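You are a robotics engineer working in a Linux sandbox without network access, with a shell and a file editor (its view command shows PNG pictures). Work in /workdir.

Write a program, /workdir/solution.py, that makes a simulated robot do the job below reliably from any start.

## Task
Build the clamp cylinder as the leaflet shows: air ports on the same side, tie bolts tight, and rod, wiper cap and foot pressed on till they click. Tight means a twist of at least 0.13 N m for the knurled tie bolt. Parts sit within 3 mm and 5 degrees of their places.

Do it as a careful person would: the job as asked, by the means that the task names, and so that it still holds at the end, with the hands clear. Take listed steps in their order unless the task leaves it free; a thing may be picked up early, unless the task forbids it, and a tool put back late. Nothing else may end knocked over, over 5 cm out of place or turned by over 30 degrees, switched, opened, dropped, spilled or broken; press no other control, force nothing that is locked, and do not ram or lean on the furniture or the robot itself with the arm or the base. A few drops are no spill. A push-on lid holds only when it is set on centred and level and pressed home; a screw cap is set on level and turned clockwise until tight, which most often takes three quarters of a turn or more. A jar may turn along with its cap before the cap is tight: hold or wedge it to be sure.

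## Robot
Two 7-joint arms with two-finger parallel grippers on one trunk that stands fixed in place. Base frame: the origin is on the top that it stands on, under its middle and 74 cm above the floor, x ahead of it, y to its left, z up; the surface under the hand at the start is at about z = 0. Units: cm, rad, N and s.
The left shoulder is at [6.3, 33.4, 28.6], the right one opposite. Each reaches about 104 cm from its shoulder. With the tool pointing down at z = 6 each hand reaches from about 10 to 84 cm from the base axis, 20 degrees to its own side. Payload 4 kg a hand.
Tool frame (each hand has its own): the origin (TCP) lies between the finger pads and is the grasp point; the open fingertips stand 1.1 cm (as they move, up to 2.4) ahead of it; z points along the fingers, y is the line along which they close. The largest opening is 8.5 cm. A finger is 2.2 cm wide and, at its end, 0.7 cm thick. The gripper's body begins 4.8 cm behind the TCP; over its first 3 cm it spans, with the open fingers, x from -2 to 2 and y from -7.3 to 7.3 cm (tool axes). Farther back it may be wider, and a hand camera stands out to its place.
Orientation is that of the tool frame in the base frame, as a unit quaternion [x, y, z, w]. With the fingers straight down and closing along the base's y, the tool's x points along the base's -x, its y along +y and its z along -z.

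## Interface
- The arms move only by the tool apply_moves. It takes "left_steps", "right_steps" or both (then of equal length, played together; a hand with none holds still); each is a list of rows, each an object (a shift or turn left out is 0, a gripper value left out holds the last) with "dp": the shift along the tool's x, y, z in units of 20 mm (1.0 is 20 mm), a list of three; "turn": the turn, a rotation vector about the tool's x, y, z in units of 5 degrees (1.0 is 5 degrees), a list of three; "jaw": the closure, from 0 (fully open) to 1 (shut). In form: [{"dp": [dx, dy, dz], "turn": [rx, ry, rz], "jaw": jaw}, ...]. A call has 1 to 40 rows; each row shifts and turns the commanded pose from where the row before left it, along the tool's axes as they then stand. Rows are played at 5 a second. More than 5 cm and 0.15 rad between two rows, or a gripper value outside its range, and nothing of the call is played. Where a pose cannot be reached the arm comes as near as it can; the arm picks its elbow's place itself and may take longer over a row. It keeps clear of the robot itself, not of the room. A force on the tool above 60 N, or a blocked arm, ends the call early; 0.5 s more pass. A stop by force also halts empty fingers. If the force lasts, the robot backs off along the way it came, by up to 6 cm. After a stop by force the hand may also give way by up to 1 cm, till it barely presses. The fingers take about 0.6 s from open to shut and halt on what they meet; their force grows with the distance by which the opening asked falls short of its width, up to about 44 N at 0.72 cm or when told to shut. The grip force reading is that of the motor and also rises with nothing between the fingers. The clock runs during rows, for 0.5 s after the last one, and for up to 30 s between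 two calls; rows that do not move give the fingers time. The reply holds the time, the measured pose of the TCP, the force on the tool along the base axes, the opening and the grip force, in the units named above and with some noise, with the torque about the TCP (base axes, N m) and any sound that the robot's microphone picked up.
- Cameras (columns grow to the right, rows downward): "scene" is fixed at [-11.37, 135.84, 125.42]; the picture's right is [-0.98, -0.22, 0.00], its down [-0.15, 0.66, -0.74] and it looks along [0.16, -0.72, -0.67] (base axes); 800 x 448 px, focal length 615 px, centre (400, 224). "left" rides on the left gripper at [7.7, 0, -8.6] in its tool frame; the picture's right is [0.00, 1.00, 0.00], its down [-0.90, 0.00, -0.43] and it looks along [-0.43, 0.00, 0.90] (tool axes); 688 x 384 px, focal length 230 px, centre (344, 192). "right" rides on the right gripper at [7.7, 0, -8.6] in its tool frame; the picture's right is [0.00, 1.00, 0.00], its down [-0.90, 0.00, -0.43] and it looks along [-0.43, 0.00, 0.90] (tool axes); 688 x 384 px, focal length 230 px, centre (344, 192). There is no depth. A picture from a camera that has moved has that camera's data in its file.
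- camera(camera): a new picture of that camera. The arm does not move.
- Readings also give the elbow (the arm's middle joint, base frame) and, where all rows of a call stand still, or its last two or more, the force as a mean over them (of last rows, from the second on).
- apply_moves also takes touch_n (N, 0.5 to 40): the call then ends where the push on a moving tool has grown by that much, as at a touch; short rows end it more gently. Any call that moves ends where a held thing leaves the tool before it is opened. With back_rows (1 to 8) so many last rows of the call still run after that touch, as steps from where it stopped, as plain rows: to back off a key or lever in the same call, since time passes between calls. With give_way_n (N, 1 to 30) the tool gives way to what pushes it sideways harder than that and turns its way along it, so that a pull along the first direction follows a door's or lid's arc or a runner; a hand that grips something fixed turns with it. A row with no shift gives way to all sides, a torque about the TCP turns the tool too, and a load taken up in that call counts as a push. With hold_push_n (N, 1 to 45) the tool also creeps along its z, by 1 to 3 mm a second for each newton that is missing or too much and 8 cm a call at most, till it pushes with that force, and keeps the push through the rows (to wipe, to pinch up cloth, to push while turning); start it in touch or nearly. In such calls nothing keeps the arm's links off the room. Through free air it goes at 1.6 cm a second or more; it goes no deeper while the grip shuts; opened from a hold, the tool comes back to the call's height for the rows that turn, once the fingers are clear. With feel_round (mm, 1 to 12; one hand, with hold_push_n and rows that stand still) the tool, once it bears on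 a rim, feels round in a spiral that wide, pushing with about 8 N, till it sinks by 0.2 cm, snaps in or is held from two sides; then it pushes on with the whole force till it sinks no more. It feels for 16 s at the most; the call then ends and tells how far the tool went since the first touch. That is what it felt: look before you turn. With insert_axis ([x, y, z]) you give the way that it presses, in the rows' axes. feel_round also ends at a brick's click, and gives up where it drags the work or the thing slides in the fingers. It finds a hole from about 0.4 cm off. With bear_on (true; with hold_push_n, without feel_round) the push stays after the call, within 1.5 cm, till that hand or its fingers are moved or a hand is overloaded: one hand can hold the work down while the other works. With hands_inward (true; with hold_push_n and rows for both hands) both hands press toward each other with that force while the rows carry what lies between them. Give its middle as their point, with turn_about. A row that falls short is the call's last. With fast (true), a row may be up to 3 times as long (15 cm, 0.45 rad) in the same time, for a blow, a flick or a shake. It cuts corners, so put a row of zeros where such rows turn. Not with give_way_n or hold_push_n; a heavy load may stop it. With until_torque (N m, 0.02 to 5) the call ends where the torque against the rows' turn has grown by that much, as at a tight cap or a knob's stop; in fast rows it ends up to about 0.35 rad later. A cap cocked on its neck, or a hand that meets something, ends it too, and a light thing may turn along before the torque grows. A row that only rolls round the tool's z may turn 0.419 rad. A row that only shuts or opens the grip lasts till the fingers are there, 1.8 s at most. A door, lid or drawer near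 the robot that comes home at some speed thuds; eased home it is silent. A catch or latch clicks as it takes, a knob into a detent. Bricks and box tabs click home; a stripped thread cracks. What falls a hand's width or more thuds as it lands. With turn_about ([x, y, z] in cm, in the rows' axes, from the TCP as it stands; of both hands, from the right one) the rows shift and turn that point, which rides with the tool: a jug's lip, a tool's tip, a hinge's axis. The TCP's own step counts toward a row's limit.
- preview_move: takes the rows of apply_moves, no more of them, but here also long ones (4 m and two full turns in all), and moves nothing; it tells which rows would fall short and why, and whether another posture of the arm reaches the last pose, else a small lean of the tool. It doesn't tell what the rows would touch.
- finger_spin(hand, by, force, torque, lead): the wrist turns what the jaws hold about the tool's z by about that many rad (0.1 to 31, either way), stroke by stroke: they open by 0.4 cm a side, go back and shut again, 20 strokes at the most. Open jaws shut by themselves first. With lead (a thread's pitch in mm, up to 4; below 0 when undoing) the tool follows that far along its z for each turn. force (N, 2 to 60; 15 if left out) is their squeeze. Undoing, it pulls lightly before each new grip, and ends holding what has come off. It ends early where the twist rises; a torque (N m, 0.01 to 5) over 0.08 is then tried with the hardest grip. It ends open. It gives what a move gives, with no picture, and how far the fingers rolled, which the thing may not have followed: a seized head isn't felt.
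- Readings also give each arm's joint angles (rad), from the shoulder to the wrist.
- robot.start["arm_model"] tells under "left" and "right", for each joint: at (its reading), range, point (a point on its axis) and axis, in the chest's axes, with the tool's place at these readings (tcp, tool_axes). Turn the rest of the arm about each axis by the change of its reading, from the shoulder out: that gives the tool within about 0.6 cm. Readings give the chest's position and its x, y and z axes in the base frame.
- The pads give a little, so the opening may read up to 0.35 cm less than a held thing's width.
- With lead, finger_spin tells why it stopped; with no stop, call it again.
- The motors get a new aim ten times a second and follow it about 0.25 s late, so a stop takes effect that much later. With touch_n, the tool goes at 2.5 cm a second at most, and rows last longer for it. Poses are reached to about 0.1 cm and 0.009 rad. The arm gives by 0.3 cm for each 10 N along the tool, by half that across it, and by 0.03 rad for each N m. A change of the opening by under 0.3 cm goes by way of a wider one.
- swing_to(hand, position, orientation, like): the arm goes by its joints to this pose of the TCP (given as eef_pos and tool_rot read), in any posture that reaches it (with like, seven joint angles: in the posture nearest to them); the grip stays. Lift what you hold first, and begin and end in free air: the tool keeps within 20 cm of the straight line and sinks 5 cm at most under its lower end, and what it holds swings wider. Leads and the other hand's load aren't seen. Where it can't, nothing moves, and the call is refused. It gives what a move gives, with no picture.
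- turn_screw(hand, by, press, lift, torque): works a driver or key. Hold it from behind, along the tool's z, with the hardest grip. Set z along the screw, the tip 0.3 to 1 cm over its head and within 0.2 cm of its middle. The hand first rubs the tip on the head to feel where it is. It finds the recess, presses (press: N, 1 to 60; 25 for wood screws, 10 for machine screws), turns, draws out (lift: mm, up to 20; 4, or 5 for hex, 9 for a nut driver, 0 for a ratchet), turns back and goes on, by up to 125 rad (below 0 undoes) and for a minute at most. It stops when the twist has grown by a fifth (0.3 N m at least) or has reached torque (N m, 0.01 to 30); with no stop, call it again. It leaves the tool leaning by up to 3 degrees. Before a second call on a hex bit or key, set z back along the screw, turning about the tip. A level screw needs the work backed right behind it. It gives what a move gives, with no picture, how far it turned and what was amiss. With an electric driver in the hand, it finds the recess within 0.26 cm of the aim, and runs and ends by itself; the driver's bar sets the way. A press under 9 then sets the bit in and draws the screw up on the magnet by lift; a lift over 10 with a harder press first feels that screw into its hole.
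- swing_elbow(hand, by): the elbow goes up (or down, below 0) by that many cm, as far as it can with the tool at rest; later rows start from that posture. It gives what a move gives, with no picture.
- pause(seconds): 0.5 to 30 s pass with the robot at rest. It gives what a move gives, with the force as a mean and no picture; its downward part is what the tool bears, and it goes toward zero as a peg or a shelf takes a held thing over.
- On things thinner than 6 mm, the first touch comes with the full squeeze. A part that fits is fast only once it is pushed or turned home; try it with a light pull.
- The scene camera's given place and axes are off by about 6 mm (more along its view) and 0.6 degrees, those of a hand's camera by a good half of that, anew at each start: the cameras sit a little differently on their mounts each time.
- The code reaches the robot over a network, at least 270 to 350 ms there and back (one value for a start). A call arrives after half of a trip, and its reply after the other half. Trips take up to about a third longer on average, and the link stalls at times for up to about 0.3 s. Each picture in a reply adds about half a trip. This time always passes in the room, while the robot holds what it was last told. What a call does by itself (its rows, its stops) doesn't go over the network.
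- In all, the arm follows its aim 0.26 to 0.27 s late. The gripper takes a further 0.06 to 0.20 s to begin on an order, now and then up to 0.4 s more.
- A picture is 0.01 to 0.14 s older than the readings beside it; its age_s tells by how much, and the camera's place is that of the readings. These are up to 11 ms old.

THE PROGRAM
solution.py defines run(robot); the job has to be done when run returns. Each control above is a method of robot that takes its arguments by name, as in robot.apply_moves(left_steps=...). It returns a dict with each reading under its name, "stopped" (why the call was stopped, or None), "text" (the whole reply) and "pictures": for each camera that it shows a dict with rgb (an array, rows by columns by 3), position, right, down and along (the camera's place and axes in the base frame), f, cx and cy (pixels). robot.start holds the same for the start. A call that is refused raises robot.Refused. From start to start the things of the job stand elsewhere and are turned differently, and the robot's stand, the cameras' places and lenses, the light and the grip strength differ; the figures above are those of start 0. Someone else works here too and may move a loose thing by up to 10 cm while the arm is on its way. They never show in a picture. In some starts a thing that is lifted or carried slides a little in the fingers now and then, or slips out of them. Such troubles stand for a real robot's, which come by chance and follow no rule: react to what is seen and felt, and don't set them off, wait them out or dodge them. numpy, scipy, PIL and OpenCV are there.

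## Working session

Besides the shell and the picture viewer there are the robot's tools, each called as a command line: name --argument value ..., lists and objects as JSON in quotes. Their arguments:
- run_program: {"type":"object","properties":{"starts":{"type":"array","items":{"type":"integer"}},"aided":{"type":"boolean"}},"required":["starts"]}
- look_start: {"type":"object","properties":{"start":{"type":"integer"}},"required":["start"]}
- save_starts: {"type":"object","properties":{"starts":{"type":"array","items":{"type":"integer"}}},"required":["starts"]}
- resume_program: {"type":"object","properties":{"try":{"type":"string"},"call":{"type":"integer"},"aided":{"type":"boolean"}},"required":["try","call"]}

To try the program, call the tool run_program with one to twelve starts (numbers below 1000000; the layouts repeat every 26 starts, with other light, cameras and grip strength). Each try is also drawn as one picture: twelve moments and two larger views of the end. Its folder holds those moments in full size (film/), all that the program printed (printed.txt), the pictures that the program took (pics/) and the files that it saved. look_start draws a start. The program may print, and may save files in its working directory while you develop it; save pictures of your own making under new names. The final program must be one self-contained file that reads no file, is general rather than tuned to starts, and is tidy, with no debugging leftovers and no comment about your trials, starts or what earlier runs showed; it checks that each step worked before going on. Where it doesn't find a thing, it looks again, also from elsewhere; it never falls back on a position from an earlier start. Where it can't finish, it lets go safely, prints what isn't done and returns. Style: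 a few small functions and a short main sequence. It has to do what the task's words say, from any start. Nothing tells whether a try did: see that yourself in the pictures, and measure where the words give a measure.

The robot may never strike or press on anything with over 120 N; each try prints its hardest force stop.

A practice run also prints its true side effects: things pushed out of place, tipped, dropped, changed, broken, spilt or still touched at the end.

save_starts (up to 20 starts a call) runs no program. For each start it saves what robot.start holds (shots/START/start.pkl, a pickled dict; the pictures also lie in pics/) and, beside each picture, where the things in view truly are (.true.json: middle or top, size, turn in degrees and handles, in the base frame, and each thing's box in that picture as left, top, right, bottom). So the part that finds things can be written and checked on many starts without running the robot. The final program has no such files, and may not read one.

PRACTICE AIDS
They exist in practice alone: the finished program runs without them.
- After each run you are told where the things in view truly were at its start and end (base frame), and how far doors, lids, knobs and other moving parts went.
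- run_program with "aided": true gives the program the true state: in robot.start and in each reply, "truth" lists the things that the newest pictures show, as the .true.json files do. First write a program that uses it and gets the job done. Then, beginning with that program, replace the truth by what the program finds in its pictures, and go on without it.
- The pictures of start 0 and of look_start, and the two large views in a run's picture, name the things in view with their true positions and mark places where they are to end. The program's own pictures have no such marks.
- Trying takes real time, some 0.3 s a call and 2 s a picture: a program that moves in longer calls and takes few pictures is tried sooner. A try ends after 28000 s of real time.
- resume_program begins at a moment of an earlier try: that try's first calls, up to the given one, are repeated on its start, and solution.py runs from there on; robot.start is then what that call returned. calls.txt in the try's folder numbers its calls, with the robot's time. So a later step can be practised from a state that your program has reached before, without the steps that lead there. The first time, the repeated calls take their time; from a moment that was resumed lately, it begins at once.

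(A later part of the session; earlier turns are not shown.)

```bash
cd /workdir; ls; ls runs | tail -5; wc -l src/*.py
```

```text
dev
old
pics
runs
shots
solution.py
src
start0
tmp
017_start6
018_start17
018_start19
018_start21
018_start24
   49 src/a_head.py
  122 src/b_parts.py
  374 src/c_view.py
  184 src/d_arm.py
  235 src/e_bench.py
  460 src/f_steps.py
   83 src/g_main.py
 1507 total
```

```bash
cd /workdir; cat src/a_head.py src/b_parts.py src/d_arm.py
```

```text
"""Assembles the clamp cylinder with two arms and their hand cameras. Lengths in cm, angles in degrees."""
from contextlib import suppress
from dataclasses import dataclass, field
from itertools import product

import cv2
import numpy as np
from scipy import ndimage
from scipy.spatial.transform import Rotation as Rot

UP = np.array([0.0, 0.0, 1.0])


class Failure(Exception):
    """The job can't be finished."""


class Setback(Failure):
    """A step did not work as planned; it may be tried again."""


def wrap(angle):
    return (angle + 180) % 360 - 180


def heading(angle):
    return np.array([np.cos(np.radians(angle)), np.sin(np.radians(angle)), 0.0])


def bearing(vector):
    return np.degrees(np.arctan2(vector[1], vector[0]))


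def about(axis, angle):
    return Rot.from_euler(axis, angle, degrees=True)


def unit(vector):
    return vector / np.linalg.norm(vector, axis=-1, keepdims=True)


def at_height(point, z):
    return np.array([point[0], point[1], z], float)


def apart(a, b):
    return np.hypot(a[0] - b[0], a[1] - b[1])


# ---------------------------------------------------------------- the parts

@dataclass(frozen=True)
class Kind:
    """A kind of part. Heights are counted from its bottom."""
    name: str
    tubes: tuple            # its shape as tubes: inner radius, outer radius, bottom, top
    marks: tuple            # rings of colour seen from above: colours, height, inner radius, outer radius, share
    width: float            # where it is gripped
    tips: float             # height of the fingertips in that grip
    racked: float = None    # height at which it waits in the rack

    @property
    def bulk(self):
        """Cylinders that hold it: radius, bottom, top."""
        return [tube[1:] for tube in self.tubes] + [(5.1, 0, 2.2)] * (self is FRONT_CAP)

    @property
    def radius(self):
        return max(self.bulk)[0]

    @property
    def height(self):
        return max(tube[3] for tube in self.tubes)

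    @property
    def belly(self):
        """Its widest stretch that the fingers can hold in any pose: width and height."""
        _, outer, bottom, top = max(self.tubes, key=lambda tube: tube[1] * (tube[3] - tube[2] > .5))
        return 2 * outer, (bottom + top) / 2

    @property
    def colours(self):
        return self.marks[0][0].replace('metal', 'steel')

    @property
    def rest(self):
        return self.racked or 0.0

    @property
    def sunk(self):
        """The height below which it is hidden where it waits."""
        return -1 if self.racked is None else RACK_TOP - .1

    @property
    def marks_at_rest(self):
        return [(colours, z + self.rest, *ring) for colours, z, *ring in self.marks]


def ring_kind(name, colour, inner, outer, height, tips):
    marks = [(colour, height, inner + .2, outer - .1, .8), ('mat', height, outer + .4, outer + 1, .6)]
    if inner > 1:
        marks.append(('mat', height / 2, 0, .6, .5))
    return Kind(name, ((inner, outer, 0, height),), tuple(marks), 2 * outer, tips)


BUFFER = ring_kind('yellow buffer', 'yellow', .78, 1.8, .97, .4)
SEAL = ring_kind('blue piston seal', 'blue', 1.26, 2.47, .8, .12)
GUIDE_RING = ring_kind('black guide ring', 'black', 1.26, 2.4, .8, .12)
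PLATE = ring_kind('piston plate', 'metal', 1.27, 2.43, .8, .12)
WIPER = ring_kind('red wiper cap', 'red', .76, 1.7, 1.85, .6)
BOOT = Kind('dust boot', ((.78, 1.35, 0, 2.0),),
            (('black', 2.0, 0, 1.25, .85), ('black', 1.0, 0, 1.1, .85), ('mat', 1.5, 2.0, 2.6, .8)), 2.7, .5)
PISTON = Kind('piston', ((0, .65, 0, 1.6), (0, 2.43, 1.6, 2.4), (.53, 1.2, 2.4, 4.8)),
              (('metal', 2.4, 1.2, 2.2, .8), ('mat wood', 2.4, 2.9, 3.5, .6)), 2.4, 2.9, racked=2.4)
ROD = Kind('piston rod', ((0, .45, 0, 1.4), (0, 1.5, 1.4, 1.8), (0, .7, 1.8, 13.85), (0, .45, 13.85, 15.22)),
           (('metal', 1.8, .8, 1.4, .6), ('metal', 15.0, 0, .5, .6), ('wood', 1.4, 1.9, 2.4, .6)), 1.4, 11.8, racked=2.6)
BARREL = Kind('cylinder barrel', ((2.56, 2.8, 0, 10.03),),
              (('olive', 10, 0, 2.7, .8), ('olive', 3, 0, 2.4, .8), ('mat', 10, 3.4, 4, .5)), 5.6, 8.5)
FRONT_CAP = Kind('front end cap', ((1.0, 1.35, 2.2, 3.9),),
                 (('metal', 2.2, 2.2, 3.3, .8), ('mat', 2.2, 5.2, 5.8, .6)), 3.4, 2.5)
BUSH = Kind('bronze bush', ((.76, .95, 0, 2.4), (.76, 1.3, 2.4, 3.22)),
            (('bronze glare', 3.2, .7, 1.2, .7), ('mat', 3.2, 1.8, 2.4, .7)), 2.6, 2.55)
BOLT = Kind('knurled tie bolt', ((0, .3, 0, 12.5), (0, .55, 12.5, 13.5), (0, .87, 13.5, 15.36)),
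            (('metal', 15.4, 0, .7, .8), ('mat wood', 15.4, 1.3, 1.8, .6), ('wood', 4, .5, 1.4, .55)), 1.8, 13.9, racked=0.0)
FOOT = Kind('clamp foot', ((0, 1.0, 0, 1.45), (0, 2.07, 1.85, 2.68)),
            (('metal', 2.7, 0, .9, .85), ('metal', 2.7, .9, 1.9, .85), ('mat', 2.7, 2.6, 3.2, .7)), 4.2, 1.5)
KIT = {BUFFER: 2, PISTON: 1, SEAL: 1, GUIDE_RING: 1, PLATE: 1, ROD: 1, BARREL: 1, FRONT_CAP: 1, BUSH: 1, BOLT: 4,
       WIPER: 1, BOOT: 1, FOOT: 1}
FIXTURE_MARKS = (('metal', 2.6, 2.2, 3.3, .8), ('black', 1.5, 5.0, 5.8, .7))
HOLE_PITCH = 2.75
RACK_TOP = 4.0
RING = np.array([heading(angle)[:2] for angle in range(0, 360, 20)])


@dataclass(eq=False)
class Part:
    """A part: the middle of its bottom, the way that its air port faces, and its axis from bottom to top."""
    kind: Kind
    pos: np.ndarray
    port: float = 0.0
    axis: np.ndarray = field(default_factory=UP.copy)
    unsure: bool = False    # whether it may have fallen over

    def at(self, height):
        return self.pos + height * self.axis

    @property
    def top(self):
        return self.pos[2] + self.kind.height

    @property
    def rims(self):
        """For each cylinder of its bulk, points round the two ends."""
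        ring = RING @ np.linalg.svd([self.axis])[2][1:]
        return np.array([np.vstack([self.at(bottom) + radius * ring, self.at(top) + radius * ring])
                         for radius, bottom, top in self.kind.bulk])

    @property
    def spheres(self):
        """A few spheres that hold it: x, y, z, radius."""
        radius = self.kind.radius
        return np.array([(*self.at(z), radius) for z in np.linspace(radius, max(self.kind.height - radius, radius), 3)])

    @property
    def posts(self):
        """The room that it takes, as upright posts: x, y, radius, top."""
        lean = np.hypot(*self.axis[:2])
        return [(*self.at(z)[:2], radius, self.at(z)[2] + radius * lean) for radius, bottom, top in self.kind.bulk
                for z in np.linspace(top, bottom, 1 + int((top - bottom) * lean / 1.5))]


# ---------------------------------------------------------------- the arms

GAPS = (0, 1.26, 2.52, 3.82, 5.13, 6.87, 8.52)
JAWS = (1, .85, .7, .55, .4, .2, 0)
FINGER_LENGTHS = (2.4, 2.44, 2.39, 2.27, 2.07, 1.68, 1.08)
FINGER_WIDTH = 2.2
UPPER_ARM, FOREARM, WRIST_LENGTH = 42.2, 31.4, 31
NEAR_REACH, FAR_REACH = 25.2, 71
WRIST_RANGE = 150
WALL_ROOM = 8
TILTS = (-62, 37)
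ROW_LENGTH, ROW_TURN = 4.5, 8


def jaw(gap):
    return float(np.interp(gap, GAPS, JAWS))


def finger_length(gap):
    """How far the fingertips stand ahead of the TCP."""
    return np.interp(gap, GAPS, FINGER_LENGTHS)


def pointing(yaw, tilt=0):
    """The tool pointing down with its camera looking toward yaw; tilt leans it to the camera's side."""
    return Rot.from_euler('ZY', [yaw, 180 - tilt], degrees=True)


def hand_spheres(gap):
    """The hand as spheres in the tool frame: x, y, z, radius."""
    tip = finger_length(gap)
    finger = ((.1, tip - 1.1, 1.1), (.6, tip - 3, 1.4), (1.2, -3, 1.9), (1.1, -6, 2.2))
    fingers = [(0, side * (gap / 2 + y), z, radius) for side in (-1, 1) for y, z, radius in finger]
    return np.array(fingers + [(0, 0, -9.3, 4.3), (0, 0, -15, 4.5), (0, 0, -21, 4.7), (7.7, 0, -8.6, 3)])


def line(start, end, length=ROW_LENGTH, angle=ROW_TURN):
    """The poses from one pose to another, in steps of at most this length and angle."""
    shift, turn = end[0] - start[0], (start[1].inv() * end[1]).as_rotvec()
    count = int(np.ceil(max(np.linalg.norm(shift) / length, np.degrees(np.linalg.norm(turn)) / angle, 1)))
    return [(start[0] + shift * k, start[1] * Rot.from_rotvec(turn * k)) for k in np.arange(1, count + 1) / count]


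class Arm:
    """One arm. Of a part that it carries, hold is the bottom in the tool frame; at the tilt slant it is upright."""

    def __init__(self, robot, side, readings):
        self.robot, self.side, self.readings = robot, side, readings
        self.outward = 1 if side == 'left' else -1
        self.shoulder = np.array([6.3, 33.4 * self.outward, 28.6])
        self.aim, self.clicked = self.rot, False
        self.ends = (-np.inf, np.inf)
        self.part = self.hold = self.slant = self.width = None
        picture, to_tool = robot.start['pictures'][side], self.rot.inv()
        axes = Rot.from_matrix(np.transpose([picture[axis] for axis in ('right', 'down', 'along')]))
        self.mount = np.r_[(to_tool * axes).as_rotvec(), to_tool.apply(picture['position'] - self.pos)]

    pos = property(lambda self: np.array(self.readings[self.side + '_eef_pos'], float))
    rot = property(lambda self: Rot.from_quat(self.readings[self.side + '_tool_rot']))
    gap = property(lambda self: self.readings[self.side + '_finger_gap'])
    joints = property(lambda self: np.degrees(self.readings[self.side + '_joint angles']))
    yaw = property(lambda self: bearing(self.rot.apply([0, 1, 0])) - 90)
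    tilt = property(lambda self: np.degrees(np.arcsin(-self.rot.apply([1, 0, 0])[2])))
    bottom = property(lambda self: self.pos + self.rot.apply(self.hold))

    def load(self, pos, rot):
        """The held part as it lies with the hand in this pose."""
        return Part(self.part.kind, pos + rot.apply(self.hold), axis=rot.apply(pointing(0, self.slant).inv().apply(UP)))

    def winding(self, pos, yaw):
        """How far the wrist is turned from the middle of its range in this pose."""
        return wrap(yaw - bearing(pos - self.shoulder) - 180)

    def wrist(self, pos, rot):
        """Where the wrist is in this pose, from the shoulder."""
        return pos - rot.apply([0, 0, WRIST_LENGTH]) - self.shoulder

    def leeway(self, pos, rot):
        """How far hand and wrist stay from the ends of the bench, where walls may stand."""
        across = pos[1], self.shoulder[1] + self.wrist(pos, rot)[1]
        return min(min(across) - self.ends[0], self.ends[1] - max(across))

    def reaches(self, pos, rot):
        return NEAR_REACH <= np.linalg.norm(self.wrist(pos, rot)) <= FAR_REACH and self.leeway(pos, rot) > WALL_ROOM

    def arc(self, pos, yaw, tilt):
        """Level poses round the shoulder from the present pose to this one, within the range of the wrist."""
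        wound = -self.outward * (self.joints[4] + self.joints[6])
        wound += wrap(self.winding(self.pos, self.yaw) - wound)
        start = np.array([apart(self.pos, self.shoulder), bearing(self.pos - self.shoulder), wound, self.tilt])
        end = np.array([apart(pos, self.shoulder), bearing(pos - self.shoulder), self.winding(pos, yaw), tilt])
        out, swing, wind, lean = end - start
        length = np.hypot(out, np.radians(swing) * max(start[0], end[0]))
        count = int(max(length / ROW_LENGTH, np.hypot(swing + wind, lean) / ROW_TURN)) + 2
        return [(at_height(self.shoulder + radius * heading(azimuth), 0), pointing(azimuth + 180 + wound, leaning))
                for radius, azimuth, wound, leaning in np.linspace(start, end, count)]

    def rows(self, poses):
        return [{'dp': (rot.inv().apply(next_pos - pos) / 2).tolist(),
                 'turn': ((rot.inv() * next_rot).as_rotvec(degrees=True) / 5).tolist()}
                for (pos, rot), (next_pos, next_rot) in zip([(self.pos, self.rot)] + poses, poses)]

    def can_follow(self, poses):
        if min(self.leeway(*pose) for pose in poses) < min(WALL_ROOM, self.leeway(self.pos, self.rot) - 1):
            return False
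        rows = self.rows(poses[::-(len(poses) // 40 + 1)][::-1])
        try:
            return 'fall short' not in self.robot.preview_move(**{self.side + '_steps': rows})['text']
        except self.robot.Refused:
            return False

    def play(self, rows, **limits):
        """Plays rows, and tells whether they ran to their end without meeting the given limit."""
        for first in range(0, len(rows), 40):
            reply = self.robot.apply_moves(**{self.side + '_steps': rows[first:first + 40]}, **limits)
            self.readings.update(reply)
            self.clicked |= 'snap' in str(reply.get('heard'))
            if self.part and (self.gap < self.width - .8 or 'left the tool' in str(reply['stopped'])):
                part = self.part
                part.pos, part.axis, part.unsure = at_height(self.bottom, part.kind.rest), UP, True
                with suppress(Setback):
                    self.let_go()
                raise Setback(f'the {part.kind.name} slipped out of the fingers')
            if reply['stopped'] and not limits:
                raise Setback(reply['stopped'])
            if reply['stopped']:
                return False
        return True

    def move(self, pos, step=ROW_LENGTH, gap=None, **limits):
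        rows = self.rows(line((self.pos, self.rot), (pos, self.aim), step))
        if gap is not None:
            rows[0]['jaw'] = jaw(gap)
        return self.play(rows, **limits)

    def raise_elbow(self):
        """Brings a wandering elbow back over the line to the wrist, where the upper arm then leans forward."""
        wrist = self.wrist(self.pos, self.rot)
        length = np.linalg.norm(wrist)
        bend = np.arccos(min((UPPER_ARM ** 2 + length ** 2 - FOREARM ** 2) / (2 * UPPER_ARM * length), 1))
        if abs(self.joints[2]) > 20 and np.degrees(np.arcsin(wrist[2] / length) + bend) < 85:
            with suppress(self.robot.Refused):
                self.readings.update(self.robot.swing_elbow(hand=self.side, by=30))

    def unwind(self):
        """Takes a plain posture high over the bench: elbow up and wrist in the middle of its range."""
        azimuth = np.clip(bearing(self.pos - self.shoulder), -50, 50)
        pos = at_height(self.shoulder + np.clip(apart(self.pos, self.shoulder), 40, 50) * heading(azimuth), 36)
        self.aim = self.rot
        self.move(at_height(self.pos, max(self.pos[2], 36)))
        with suppress(self.robot.Refused):
            self.readings.update(self.robot.swing_to(
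                hand=self.side, position=pos.tolist(), orientation=pointing(azimuth + 180).as_quat().tolist(),
                like=[-self.outward * float(np.radians(azimuth)), .3, 0, 1.4, 0, 1.4, 0]))
        self.aim = self.rot

    def settle(self, pos, tolerance=.08):
        """Takes out the small error that a move has left."""
        for _ in range(3):
            if np.abs(pos - self.pos).max() > 1:
                raise Setback('the hand did not get where it should')
            if np.abs(pos - self.pos).max() > tolerance:
                self.move(pos)

    def lower(self, point, step, touch):
        """Brings the held part over the point, then down to it or till it touches; gives the height reached."""
        end = point - self.aim.apply(self.hold), self.aim
        over = at_height(end[0], self.pos[2]), self.aim
        if apart(over[0], self.pos) > 1.5:
            raise Setback('the hand is not over its goal')
        self.play(self.rows([over, over] + line(over, end, step)), touch_n=touch)
        return self.bottom[2]

    def set_gap(self, gap):
        self.play([{'jaw': jaw(gap)}])

    def let_go(self):
        self.part = None
        self.set_gap(self.width + 1.1)

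    def look(self):
        return View(self, self.robot.camera(camera=self.side)['pictures'][self.side])
```

```bash
cd /workdir; cat src/e_bench.py src/g_main.py
```

```text
# ---------------------------------------------------------------- the bench

LOOKOUTS = ((48, 31, 0), (48, 12, 0), (34, 12, 12), (27, 12, 25), (37, 31, 20))
LOOKOUT_HEIGHT = 33
ROBOT_POSTS = ((6.3, 33.4, 5, 99), (6.3, -33.4, 5, 99), (0, 0, 5.5, 11), (0, 0, 3, 99))
SIDE_ROOM, HEAD_ROOM = 2.0, 1.5
LIKELY, SURE = .45, .8


def spread_out(cells, radius):
    return ndimage.distance_transform_edt(~cells) * CELL <= radius


def broad(cells, radius):
    """The patches of cells that are broad enough to hold a disc."""
    return spread_out(~spread_out(~cells, radius), radius)


def largest(cells):
    labels = ndimage.label(cells)[0]
    return cells & (labels == np.bincount(labels[cells], minlength=1).argmax())


def convex(cells):
    hull = cv2.convexHull(np.argwhere(cells)[:, ::-1].astype(np.int32)) if cells.any() else np.zeros((1, 2), np.int32)
    return cv2.fillConvexPoly(np.zeros(cells.shape, np.uint8), hull, 1) > 0


def cell_posts(cells, top):
    every = np.s_[::4, ::4]
    return np.dstack([GRID, np.full(cells.shape, 2 * CELL), np.broadcast_to(top, cells.shape)])[every][cells[every]]


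def level_room(centres, posts):
    return np.linalg.norm(centres[:, None, :2] - posts[:, :2], axis=2) - posts[:, 2]


def crowding(posts, gap, pos, rot):
    """How badly the hand in this pose comes near to things; 0 where it has room."""
    spheres = hand_spheres(gap)
    centres = pos + rot.apply(spheres[:, :3])
    posts = posts[level_room(centres[-1:], posts)[0] < 25]
    room = np.hypot(level_room(centres, posts).clip(0), (centres[:, 2:] - posts[:, 3]).clip(0)) - spheres[:, 3:]
    return ((SIDE_ROOM - room).clip(0) ** 2).sum()


class Bench:
    """What is known of the bench: the fixture, the loose and the fitted parts, and whatever else stands there."""

    def __init__(self, robot):
        readings = dict(robot.start)
        self.arms = [Arm(robot, side, readings) for side in ('left', 'right')]
        self.loose, self.fitted, self.doubted, self.holes = [], [], [], []
        self.centre = self.port = self.bare = self.inside = self.open_mat = self.rack_middle = None
        self.clutter = self.rack = np.zeros((0, 4))

    def posts(self, but=None):
        parts = [post for part in self.loose + self.fitted if part is not but for post in part.posts]
        fixture = [(*self.centre[:2], 8.5, 1), (*self.centre[:2], 5, 3)] if self.centre is not None else []
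        return np.vstack([self.clutter, self.rack, *parts, *fixture])

    def missing(self):
        kinds = [part.kind for part in self.loose + self.fitted]
        return [kind for kind, count in KIT.items() if kinds.count(kind) < count]

    def room_for(self, kind, but=None):
        """The cells in which a part of this kind may stand."""
        taken = [cells_near(part.pos, part.kind.radius + 1) for part in self.loose if part is not but]
        return (self.open_mat if kind.racked is None else self.rack_middle) & ~np.any(taken, 0)

    def doubt(self, part, reason):
        """Forgets a part, so that it is looked for again."""
        self.loose.remove(part)
        self.doubted.append(part)
        return Setback(f'the {part.kind.name} {reason}')

    def clues(self, views, kind):
        """For each picture, the evidence for a part of this kind other than those whose places are known."""
        parts = [part for part in self.loose + self.fitted if not part.unsure]
        fixture = placed(FIXTURE_OUTLINE[:, 0] * 1.08, about('z', self.port), self.centre)
        rack = np.vstack([self.rack[:, [0, 1, 3]], self.rack[:, :3] * [1, 1, 0]])
        return {view: evidence(view, kind, parts, fixture[None], rack[None]) for view in views}

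    # ---- moving about

    def route(self, arm, pos, yaw, tilt=0):
        """The poses that take the hand over everything to pos, or to as near above it as there is room."""
        spheres, posts = hand_spheres(arm.gap), self.posts(but=arm.part)
        if arm.part:
            spheres = np.vstack([spheres, arm.load(0, Rot.identity()).spheres])
        arc, needs, floors = arm.arc(pos, yaw, tilt), [], []
        tallest = max([RACK_TOP] + [part.kind.height for part in self.loose if part.kind.racked is None])
        for place, rot in arc:
            centres = place + rot.apply(spheres[:, :3])
            lows = centres[:, 2] - spheres[:, 3] - HEAD_ROOM
            near = level_room(centres, posts) < spheres[:, 3:] + SIDE_ROOM
            needs.append(((near * posts[:, 3]).max(1, initial=0) - lows).max())
            floors.append(tallest - lows.min())
        end = max(pos[2], needs[-1])
        heights = np.maximum(ndimage.maximum_filter1d(needs, 3), floors if apart(arm.pos, pos) > 3 else 0)
        heights[[0, -1]] = np.maximum(heights[[0, -1]], [arm.pos[2], end])
        heights = np.minimum(np.maximum.accumulate(heights), np.maximum.accumulate(heights[::-1])[::-1])
        corners = [(arm.pos, arm.rot)]
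        for (place, rot), z, need in zip(arc, heights, needs):
            options = sorted(np.arange(need, 60, .5), key=lambda option: abs(option - z))
            z = next((option for option in [z] + options if arm.reaches(at_height(place, option), rot)), z)
            corners.append((at_height(place, z), rot))
        corners.append((at_height(pos, end), arc[-1][1]))
        return [pose for start, stop in zip(corners, corners[1:]) for pose in line(start, stop)]

    def travel(self, arm, pos, yaw, tilt=0):
        for _ in range(2):
            if not arm.can_follow(self.route(arm, pos, yaw, tilt)):
                arm.unwind()
            poses = self.route(arm, pos, yaw, tilt)
            arm.aim, stride = pointing(yaw, tilt), 5 if max(abs(tilt), abs(arm.tilt)) > 28 else len(poses)
            for first in range(0, len(poses), stride):
                arm.play(arm.rows(poses[first:first + stride] + poses[first:first + stride][-1:]))
                arm.raise_elbow()
            if np.linalg.norm(arm.pos - poses[-1][0]) < .8 and (arm.aim.inv() * arm.rot).magnitude() < .05:
                return
        raise Setback(f'the {arm.side} hand could not get where it should')

    def park(self, arm):
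        """Takes a hand out of the way, as far to its own side as there is bench."""
        spots = [at_height(arm.shoulder + 37 * heading(arm.outward * azimuth), 30) for azimuth in (55, 40, 25, 10, 0)]
        spot = next((spot for spot in spots if arm.leeway(spot, pointing(0)) > 16), spots[-1])
        if np.linalg.norm(arm.pos - spot) > 5:
            self.travel(arm, spot, bearing(spot - arm.shoulder) + 180)

    def make_way(self, arm):
        self.park(self.arms[arm is self.arms[0]])

    # ---- looking round

    def look_from(self, arm, lookouts):
        views = []
        for lookout in lookouts:
            if arm.can_follow(self.route(arm, *lookout)):
                self.travel(arm, *lookout)
                views.append(arm.look())
        return views

    def look_over(self, shift):
        """Pictures of the whole bench from above."""
        views = []
        lookouts = {arm: [(np.array([x, y * arm.outward + shift, LOOKOUT_HEIGHT]), 180, tilt) for x, y, tilt in LOOKOUTS]
                    for arm in self.arms}
        for arm in sorted(self.arms, key=lambda arm: arm.pos[1] * arm.outward):
            arm.unwind()
            self.travel(arm, *lookouts[arm][0])
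        for arm in self.arms:
            views += self.look_from(arm, lookouts[arm])
        return views

    def look_round_bases(self):
        """Pictures of what the robot itself hides from above."""
        views = []
        for arm in self.arms:
            self.make_way(arm)
            for azimuth in arm.outward * np.array([-55, 35, 60, 90]):
                if arm.leeway(arm.shoulder + 40 * heading(azimuth), pointing(0)) > 10:
                    views += self.look_from(arm, [(at_height(arm.shoulder + 28 * heading(azimuth), 28), azimuth + 180, 22)])
        return views

    def look_at_rack(self):
        """Pictures from over the two halves of the rack."""
        spots = [at_height(half.mean(0), 32) for half in np.array_split(self.rack[self.rack[:, 1].argsort()], 2) if len(half)]
        arm = min(self.arms, key=lambda arm: sum(apart(spot, arm.shoulder) for spot in spots))
        self.make_way(arm)
        return self.look_from(arm, [(spot, bearing(spot - arm.shoulder) + 180) for spot in spots])

    def look_at_fixture(self):
        """Close pictures of the fixture, by each hand from three sides."""
        views = []
        for arm in self.arms[::-1]:
            self.make_way(arm)
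            yaws = bearing(self.centre - arm.shoulder) + 180 + np.array([-80, 0, 80])
            views += self.look_from(arm, [(self.centre + side * heading(yaw + 90) + z * UP, yaw)
                                          for yaw, side, z in zip(yaws, (-3, 0, 3), (10, 17, 10))])
        return views

    def map_out(self, views):
        """Works out from the pictures where there is open mat, and where the rack and other things stand."""
        fixture = cells_near(self.centre, 8.5)
        self.bare = ndimage.binary_opening(np.max([view.plan('mat', 0) for view in views], 0) > .4, iterations=2)
        clutter = broad(~self.bare & ~fixture, 5.5)
        rows = np.arange(len(GRID))[:, None]
        depth = (rows - np.maximum.accumulate(rows * ~clutter)) * CELL
        rack = spread_out(convex(largest((agreed(views, [('wood', RACK_TOP, 0, .8, .7)]) > .6) & ~clutter)), .8)
        across = GRID[0, largest(self.bare).sum(0) * CELL > 12, 1]
        for arm in self.arms:
            arm.ends = across.min(initial=-42), across.max(initial=42)
        self.clutter, self.rack = cell_posts(clutter, np.minimum(2 + 2.5 * depth, 27)), cell_posts(rack, RACK_TOP)
        bases = [cells_near(post, post[2] + 2) for post in ROBOT_POSTS]
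        self.inside = convex(largest(self.bare)) & ~clutter
        self.open_mat = ~np.any([spread_out(~self.inside, 1.6), rack, fixture, *bases], 0)
        self.rack_middle = ~spread_out(~rack, 2.2)

    def take_stock(self, views, least=LIKELY):
        """Works out from the pictures where the loose parts stand, from sightings with at least this score."""
        self.map_out(views)
        self.loose, sightings = [], []
        for kind in self.missing():
            for score, place in peaks(agreed(views, kind.marks_at_rest) * self.room_for(kind), .3):
                doubts = sum(part.kind is kind and apart(part.pos, place) < 3 for part in self.doubted)
                sightings.append((score / (1 + doubts), place, kind))
        for score, place, kind in sorted(sightings, key=lambda sighting: -sighting[0]):
            clear = all(apart(place, part.pos) > kind.radius + part.kind.radius for part in self.loose)
            if score > least and clear and kind in self.missing():
                unsure = any(part.kind is kind for part in self.doubted)
                self.loose.append(Part(kind, at_height(place, kind.rest), unsure=unsure))

    def find_fixture(self, views):
        sightings = peaks(agreed(views, FIXTURE_MARKS), .5)
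        if not sightings:
            raise Setback('the fixture was not found')
        self.centre = at_height(sightings[0][1], 0)
        self.take_stock(views)
        close = self.look_at_fixture()
        self.centre, yaw = calibrate(close + views, *square_pose(close[1], FIXTURE_OUTLINE, self.centre, 1.2))
        self.port = port_side(close, self.centre, yaw)

    def survey(self, shift=0):
        """Finds the fixture, if it is not known yet, and the parts that stand ready; gives the pictures."""
        views = self.look_over(shift)
        if self.port is None:
            self.find_fixture(views)
        self.take_stock(views, SURE)
        if any(kind.racked is not None for kind in self.missing()):
            views += self.look_at_rack()
        if any(kind.racked is None for kind in self.missing()):
            views += self.look_round_bases()
        self.take_stock(views)
        return views
# ---------------------------------------------------------------- the job

INSIDE = (Step(BUFFER, (3.0,), 2.6),
          Step(PISTON, (3.6,), 2.0),
          Step(SEAL, (6.8,), 4.4),
          Step(GUIDE_RING, (6.8,), 5.2),
          Step(PLATE, (6.8,), 6.0),
          Step(ROD, (6.8,), 5.5, click=True),
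          Step(BUFFER, (ROD_TOP, ROD_SHOULDER), 7.3, release=14.3),
          Step(BARREL, (ROD_TOP, 6.8), 2.6, release=5.9),
          Step(FRONT_CAP, (ROD_TOP, ROD_SHOULDER, 12.6), 12.2),
          Step(BUSH, (ROD_TOP, ROD_SHOULDER, 16.1), 13.7))
BOLTS = tuple(Step(BOLT, (14.4, 2.6), 2.4, corner=corner) for corner in (225, 315, 45, 135))
OUTSIDE = (Step(WIPER, (ROD_TOP, ROD_SHOULDER, 16.9), 15.4, release=16.0, click=True),
           Step(BOOT, (ROD_TOP, ROD_SHOULDER), 17.3),
           Step(FOOT, (ROD_TOP,), 19.5, click=True))


def recover(bench):
    """Frees the hands after a setback: what they hold goes back into the rack or on the bench."""
    for arm in bench.arms:
        arm.aim = arm.rot
        with suppress(Setback):
            put_away(bench, arm) if arm.part else arm.set_gap(arm.gap + 1)


def persist(bench, action, *arguments):
    """Tries an action again after a setback."""
    for tries_left in range(5, -1, -1):
        try:
            return action(bench, *arguments)
        except Setback as setback:
            print(setback)
            recover(bench)
            if not tries_left or any(arm.part for arm in bench.arms):
                raise


def place(bench, step):
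    arm = take(bench, step)
    arm.clicked = False
    insert(bench, arm, step)
    return arm


def fit(bench, step):
    """One step of the leaflet, with its check."""
    arm = persist(bench, place, step)
    if step.click:
        press_home(arm, bench.fitted[-1])
    elif step.kind is BOLT:
        strokes(bench, arm, step, 12)
    elif step.kind is FRONT_CAP:
        square_cap(bench, arm)
    else:
        check_seat(bench, arm, step)


def tighten_bolts(bench):
    """Tightens the tie bolts crosswise, in three rounds."""
    for action in (tighten, tighten, tighten_hard):
        for step in BOLTS[::2] + BOLTS[1::2]:
            persist(bench, action, step)


def run(robot):
    bench, steps = Bench(robot), INSIDE + BOLTS + OUTSIDE
    undone = ['fit the ' + step.kind.name for step in steps]
    undone.insert(len(INSIDE + BOLTS), 'tighten the tie bolts')
    try:
        persist(bench, Bench.survey)
        for step in steps:
            fit(bench, step)
            undone.pop(0)
            if step is BOLTS[-1]:
                tighten_bolts(bench)
                undone.pop(0)
        print('done')
    except Failure as failure:
        print(f'stopped, as {failure}; not done:', ', '.join(undone))
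    for arm in bench.arms:
        with suppress(Setback):
            bench.park(arm)
```

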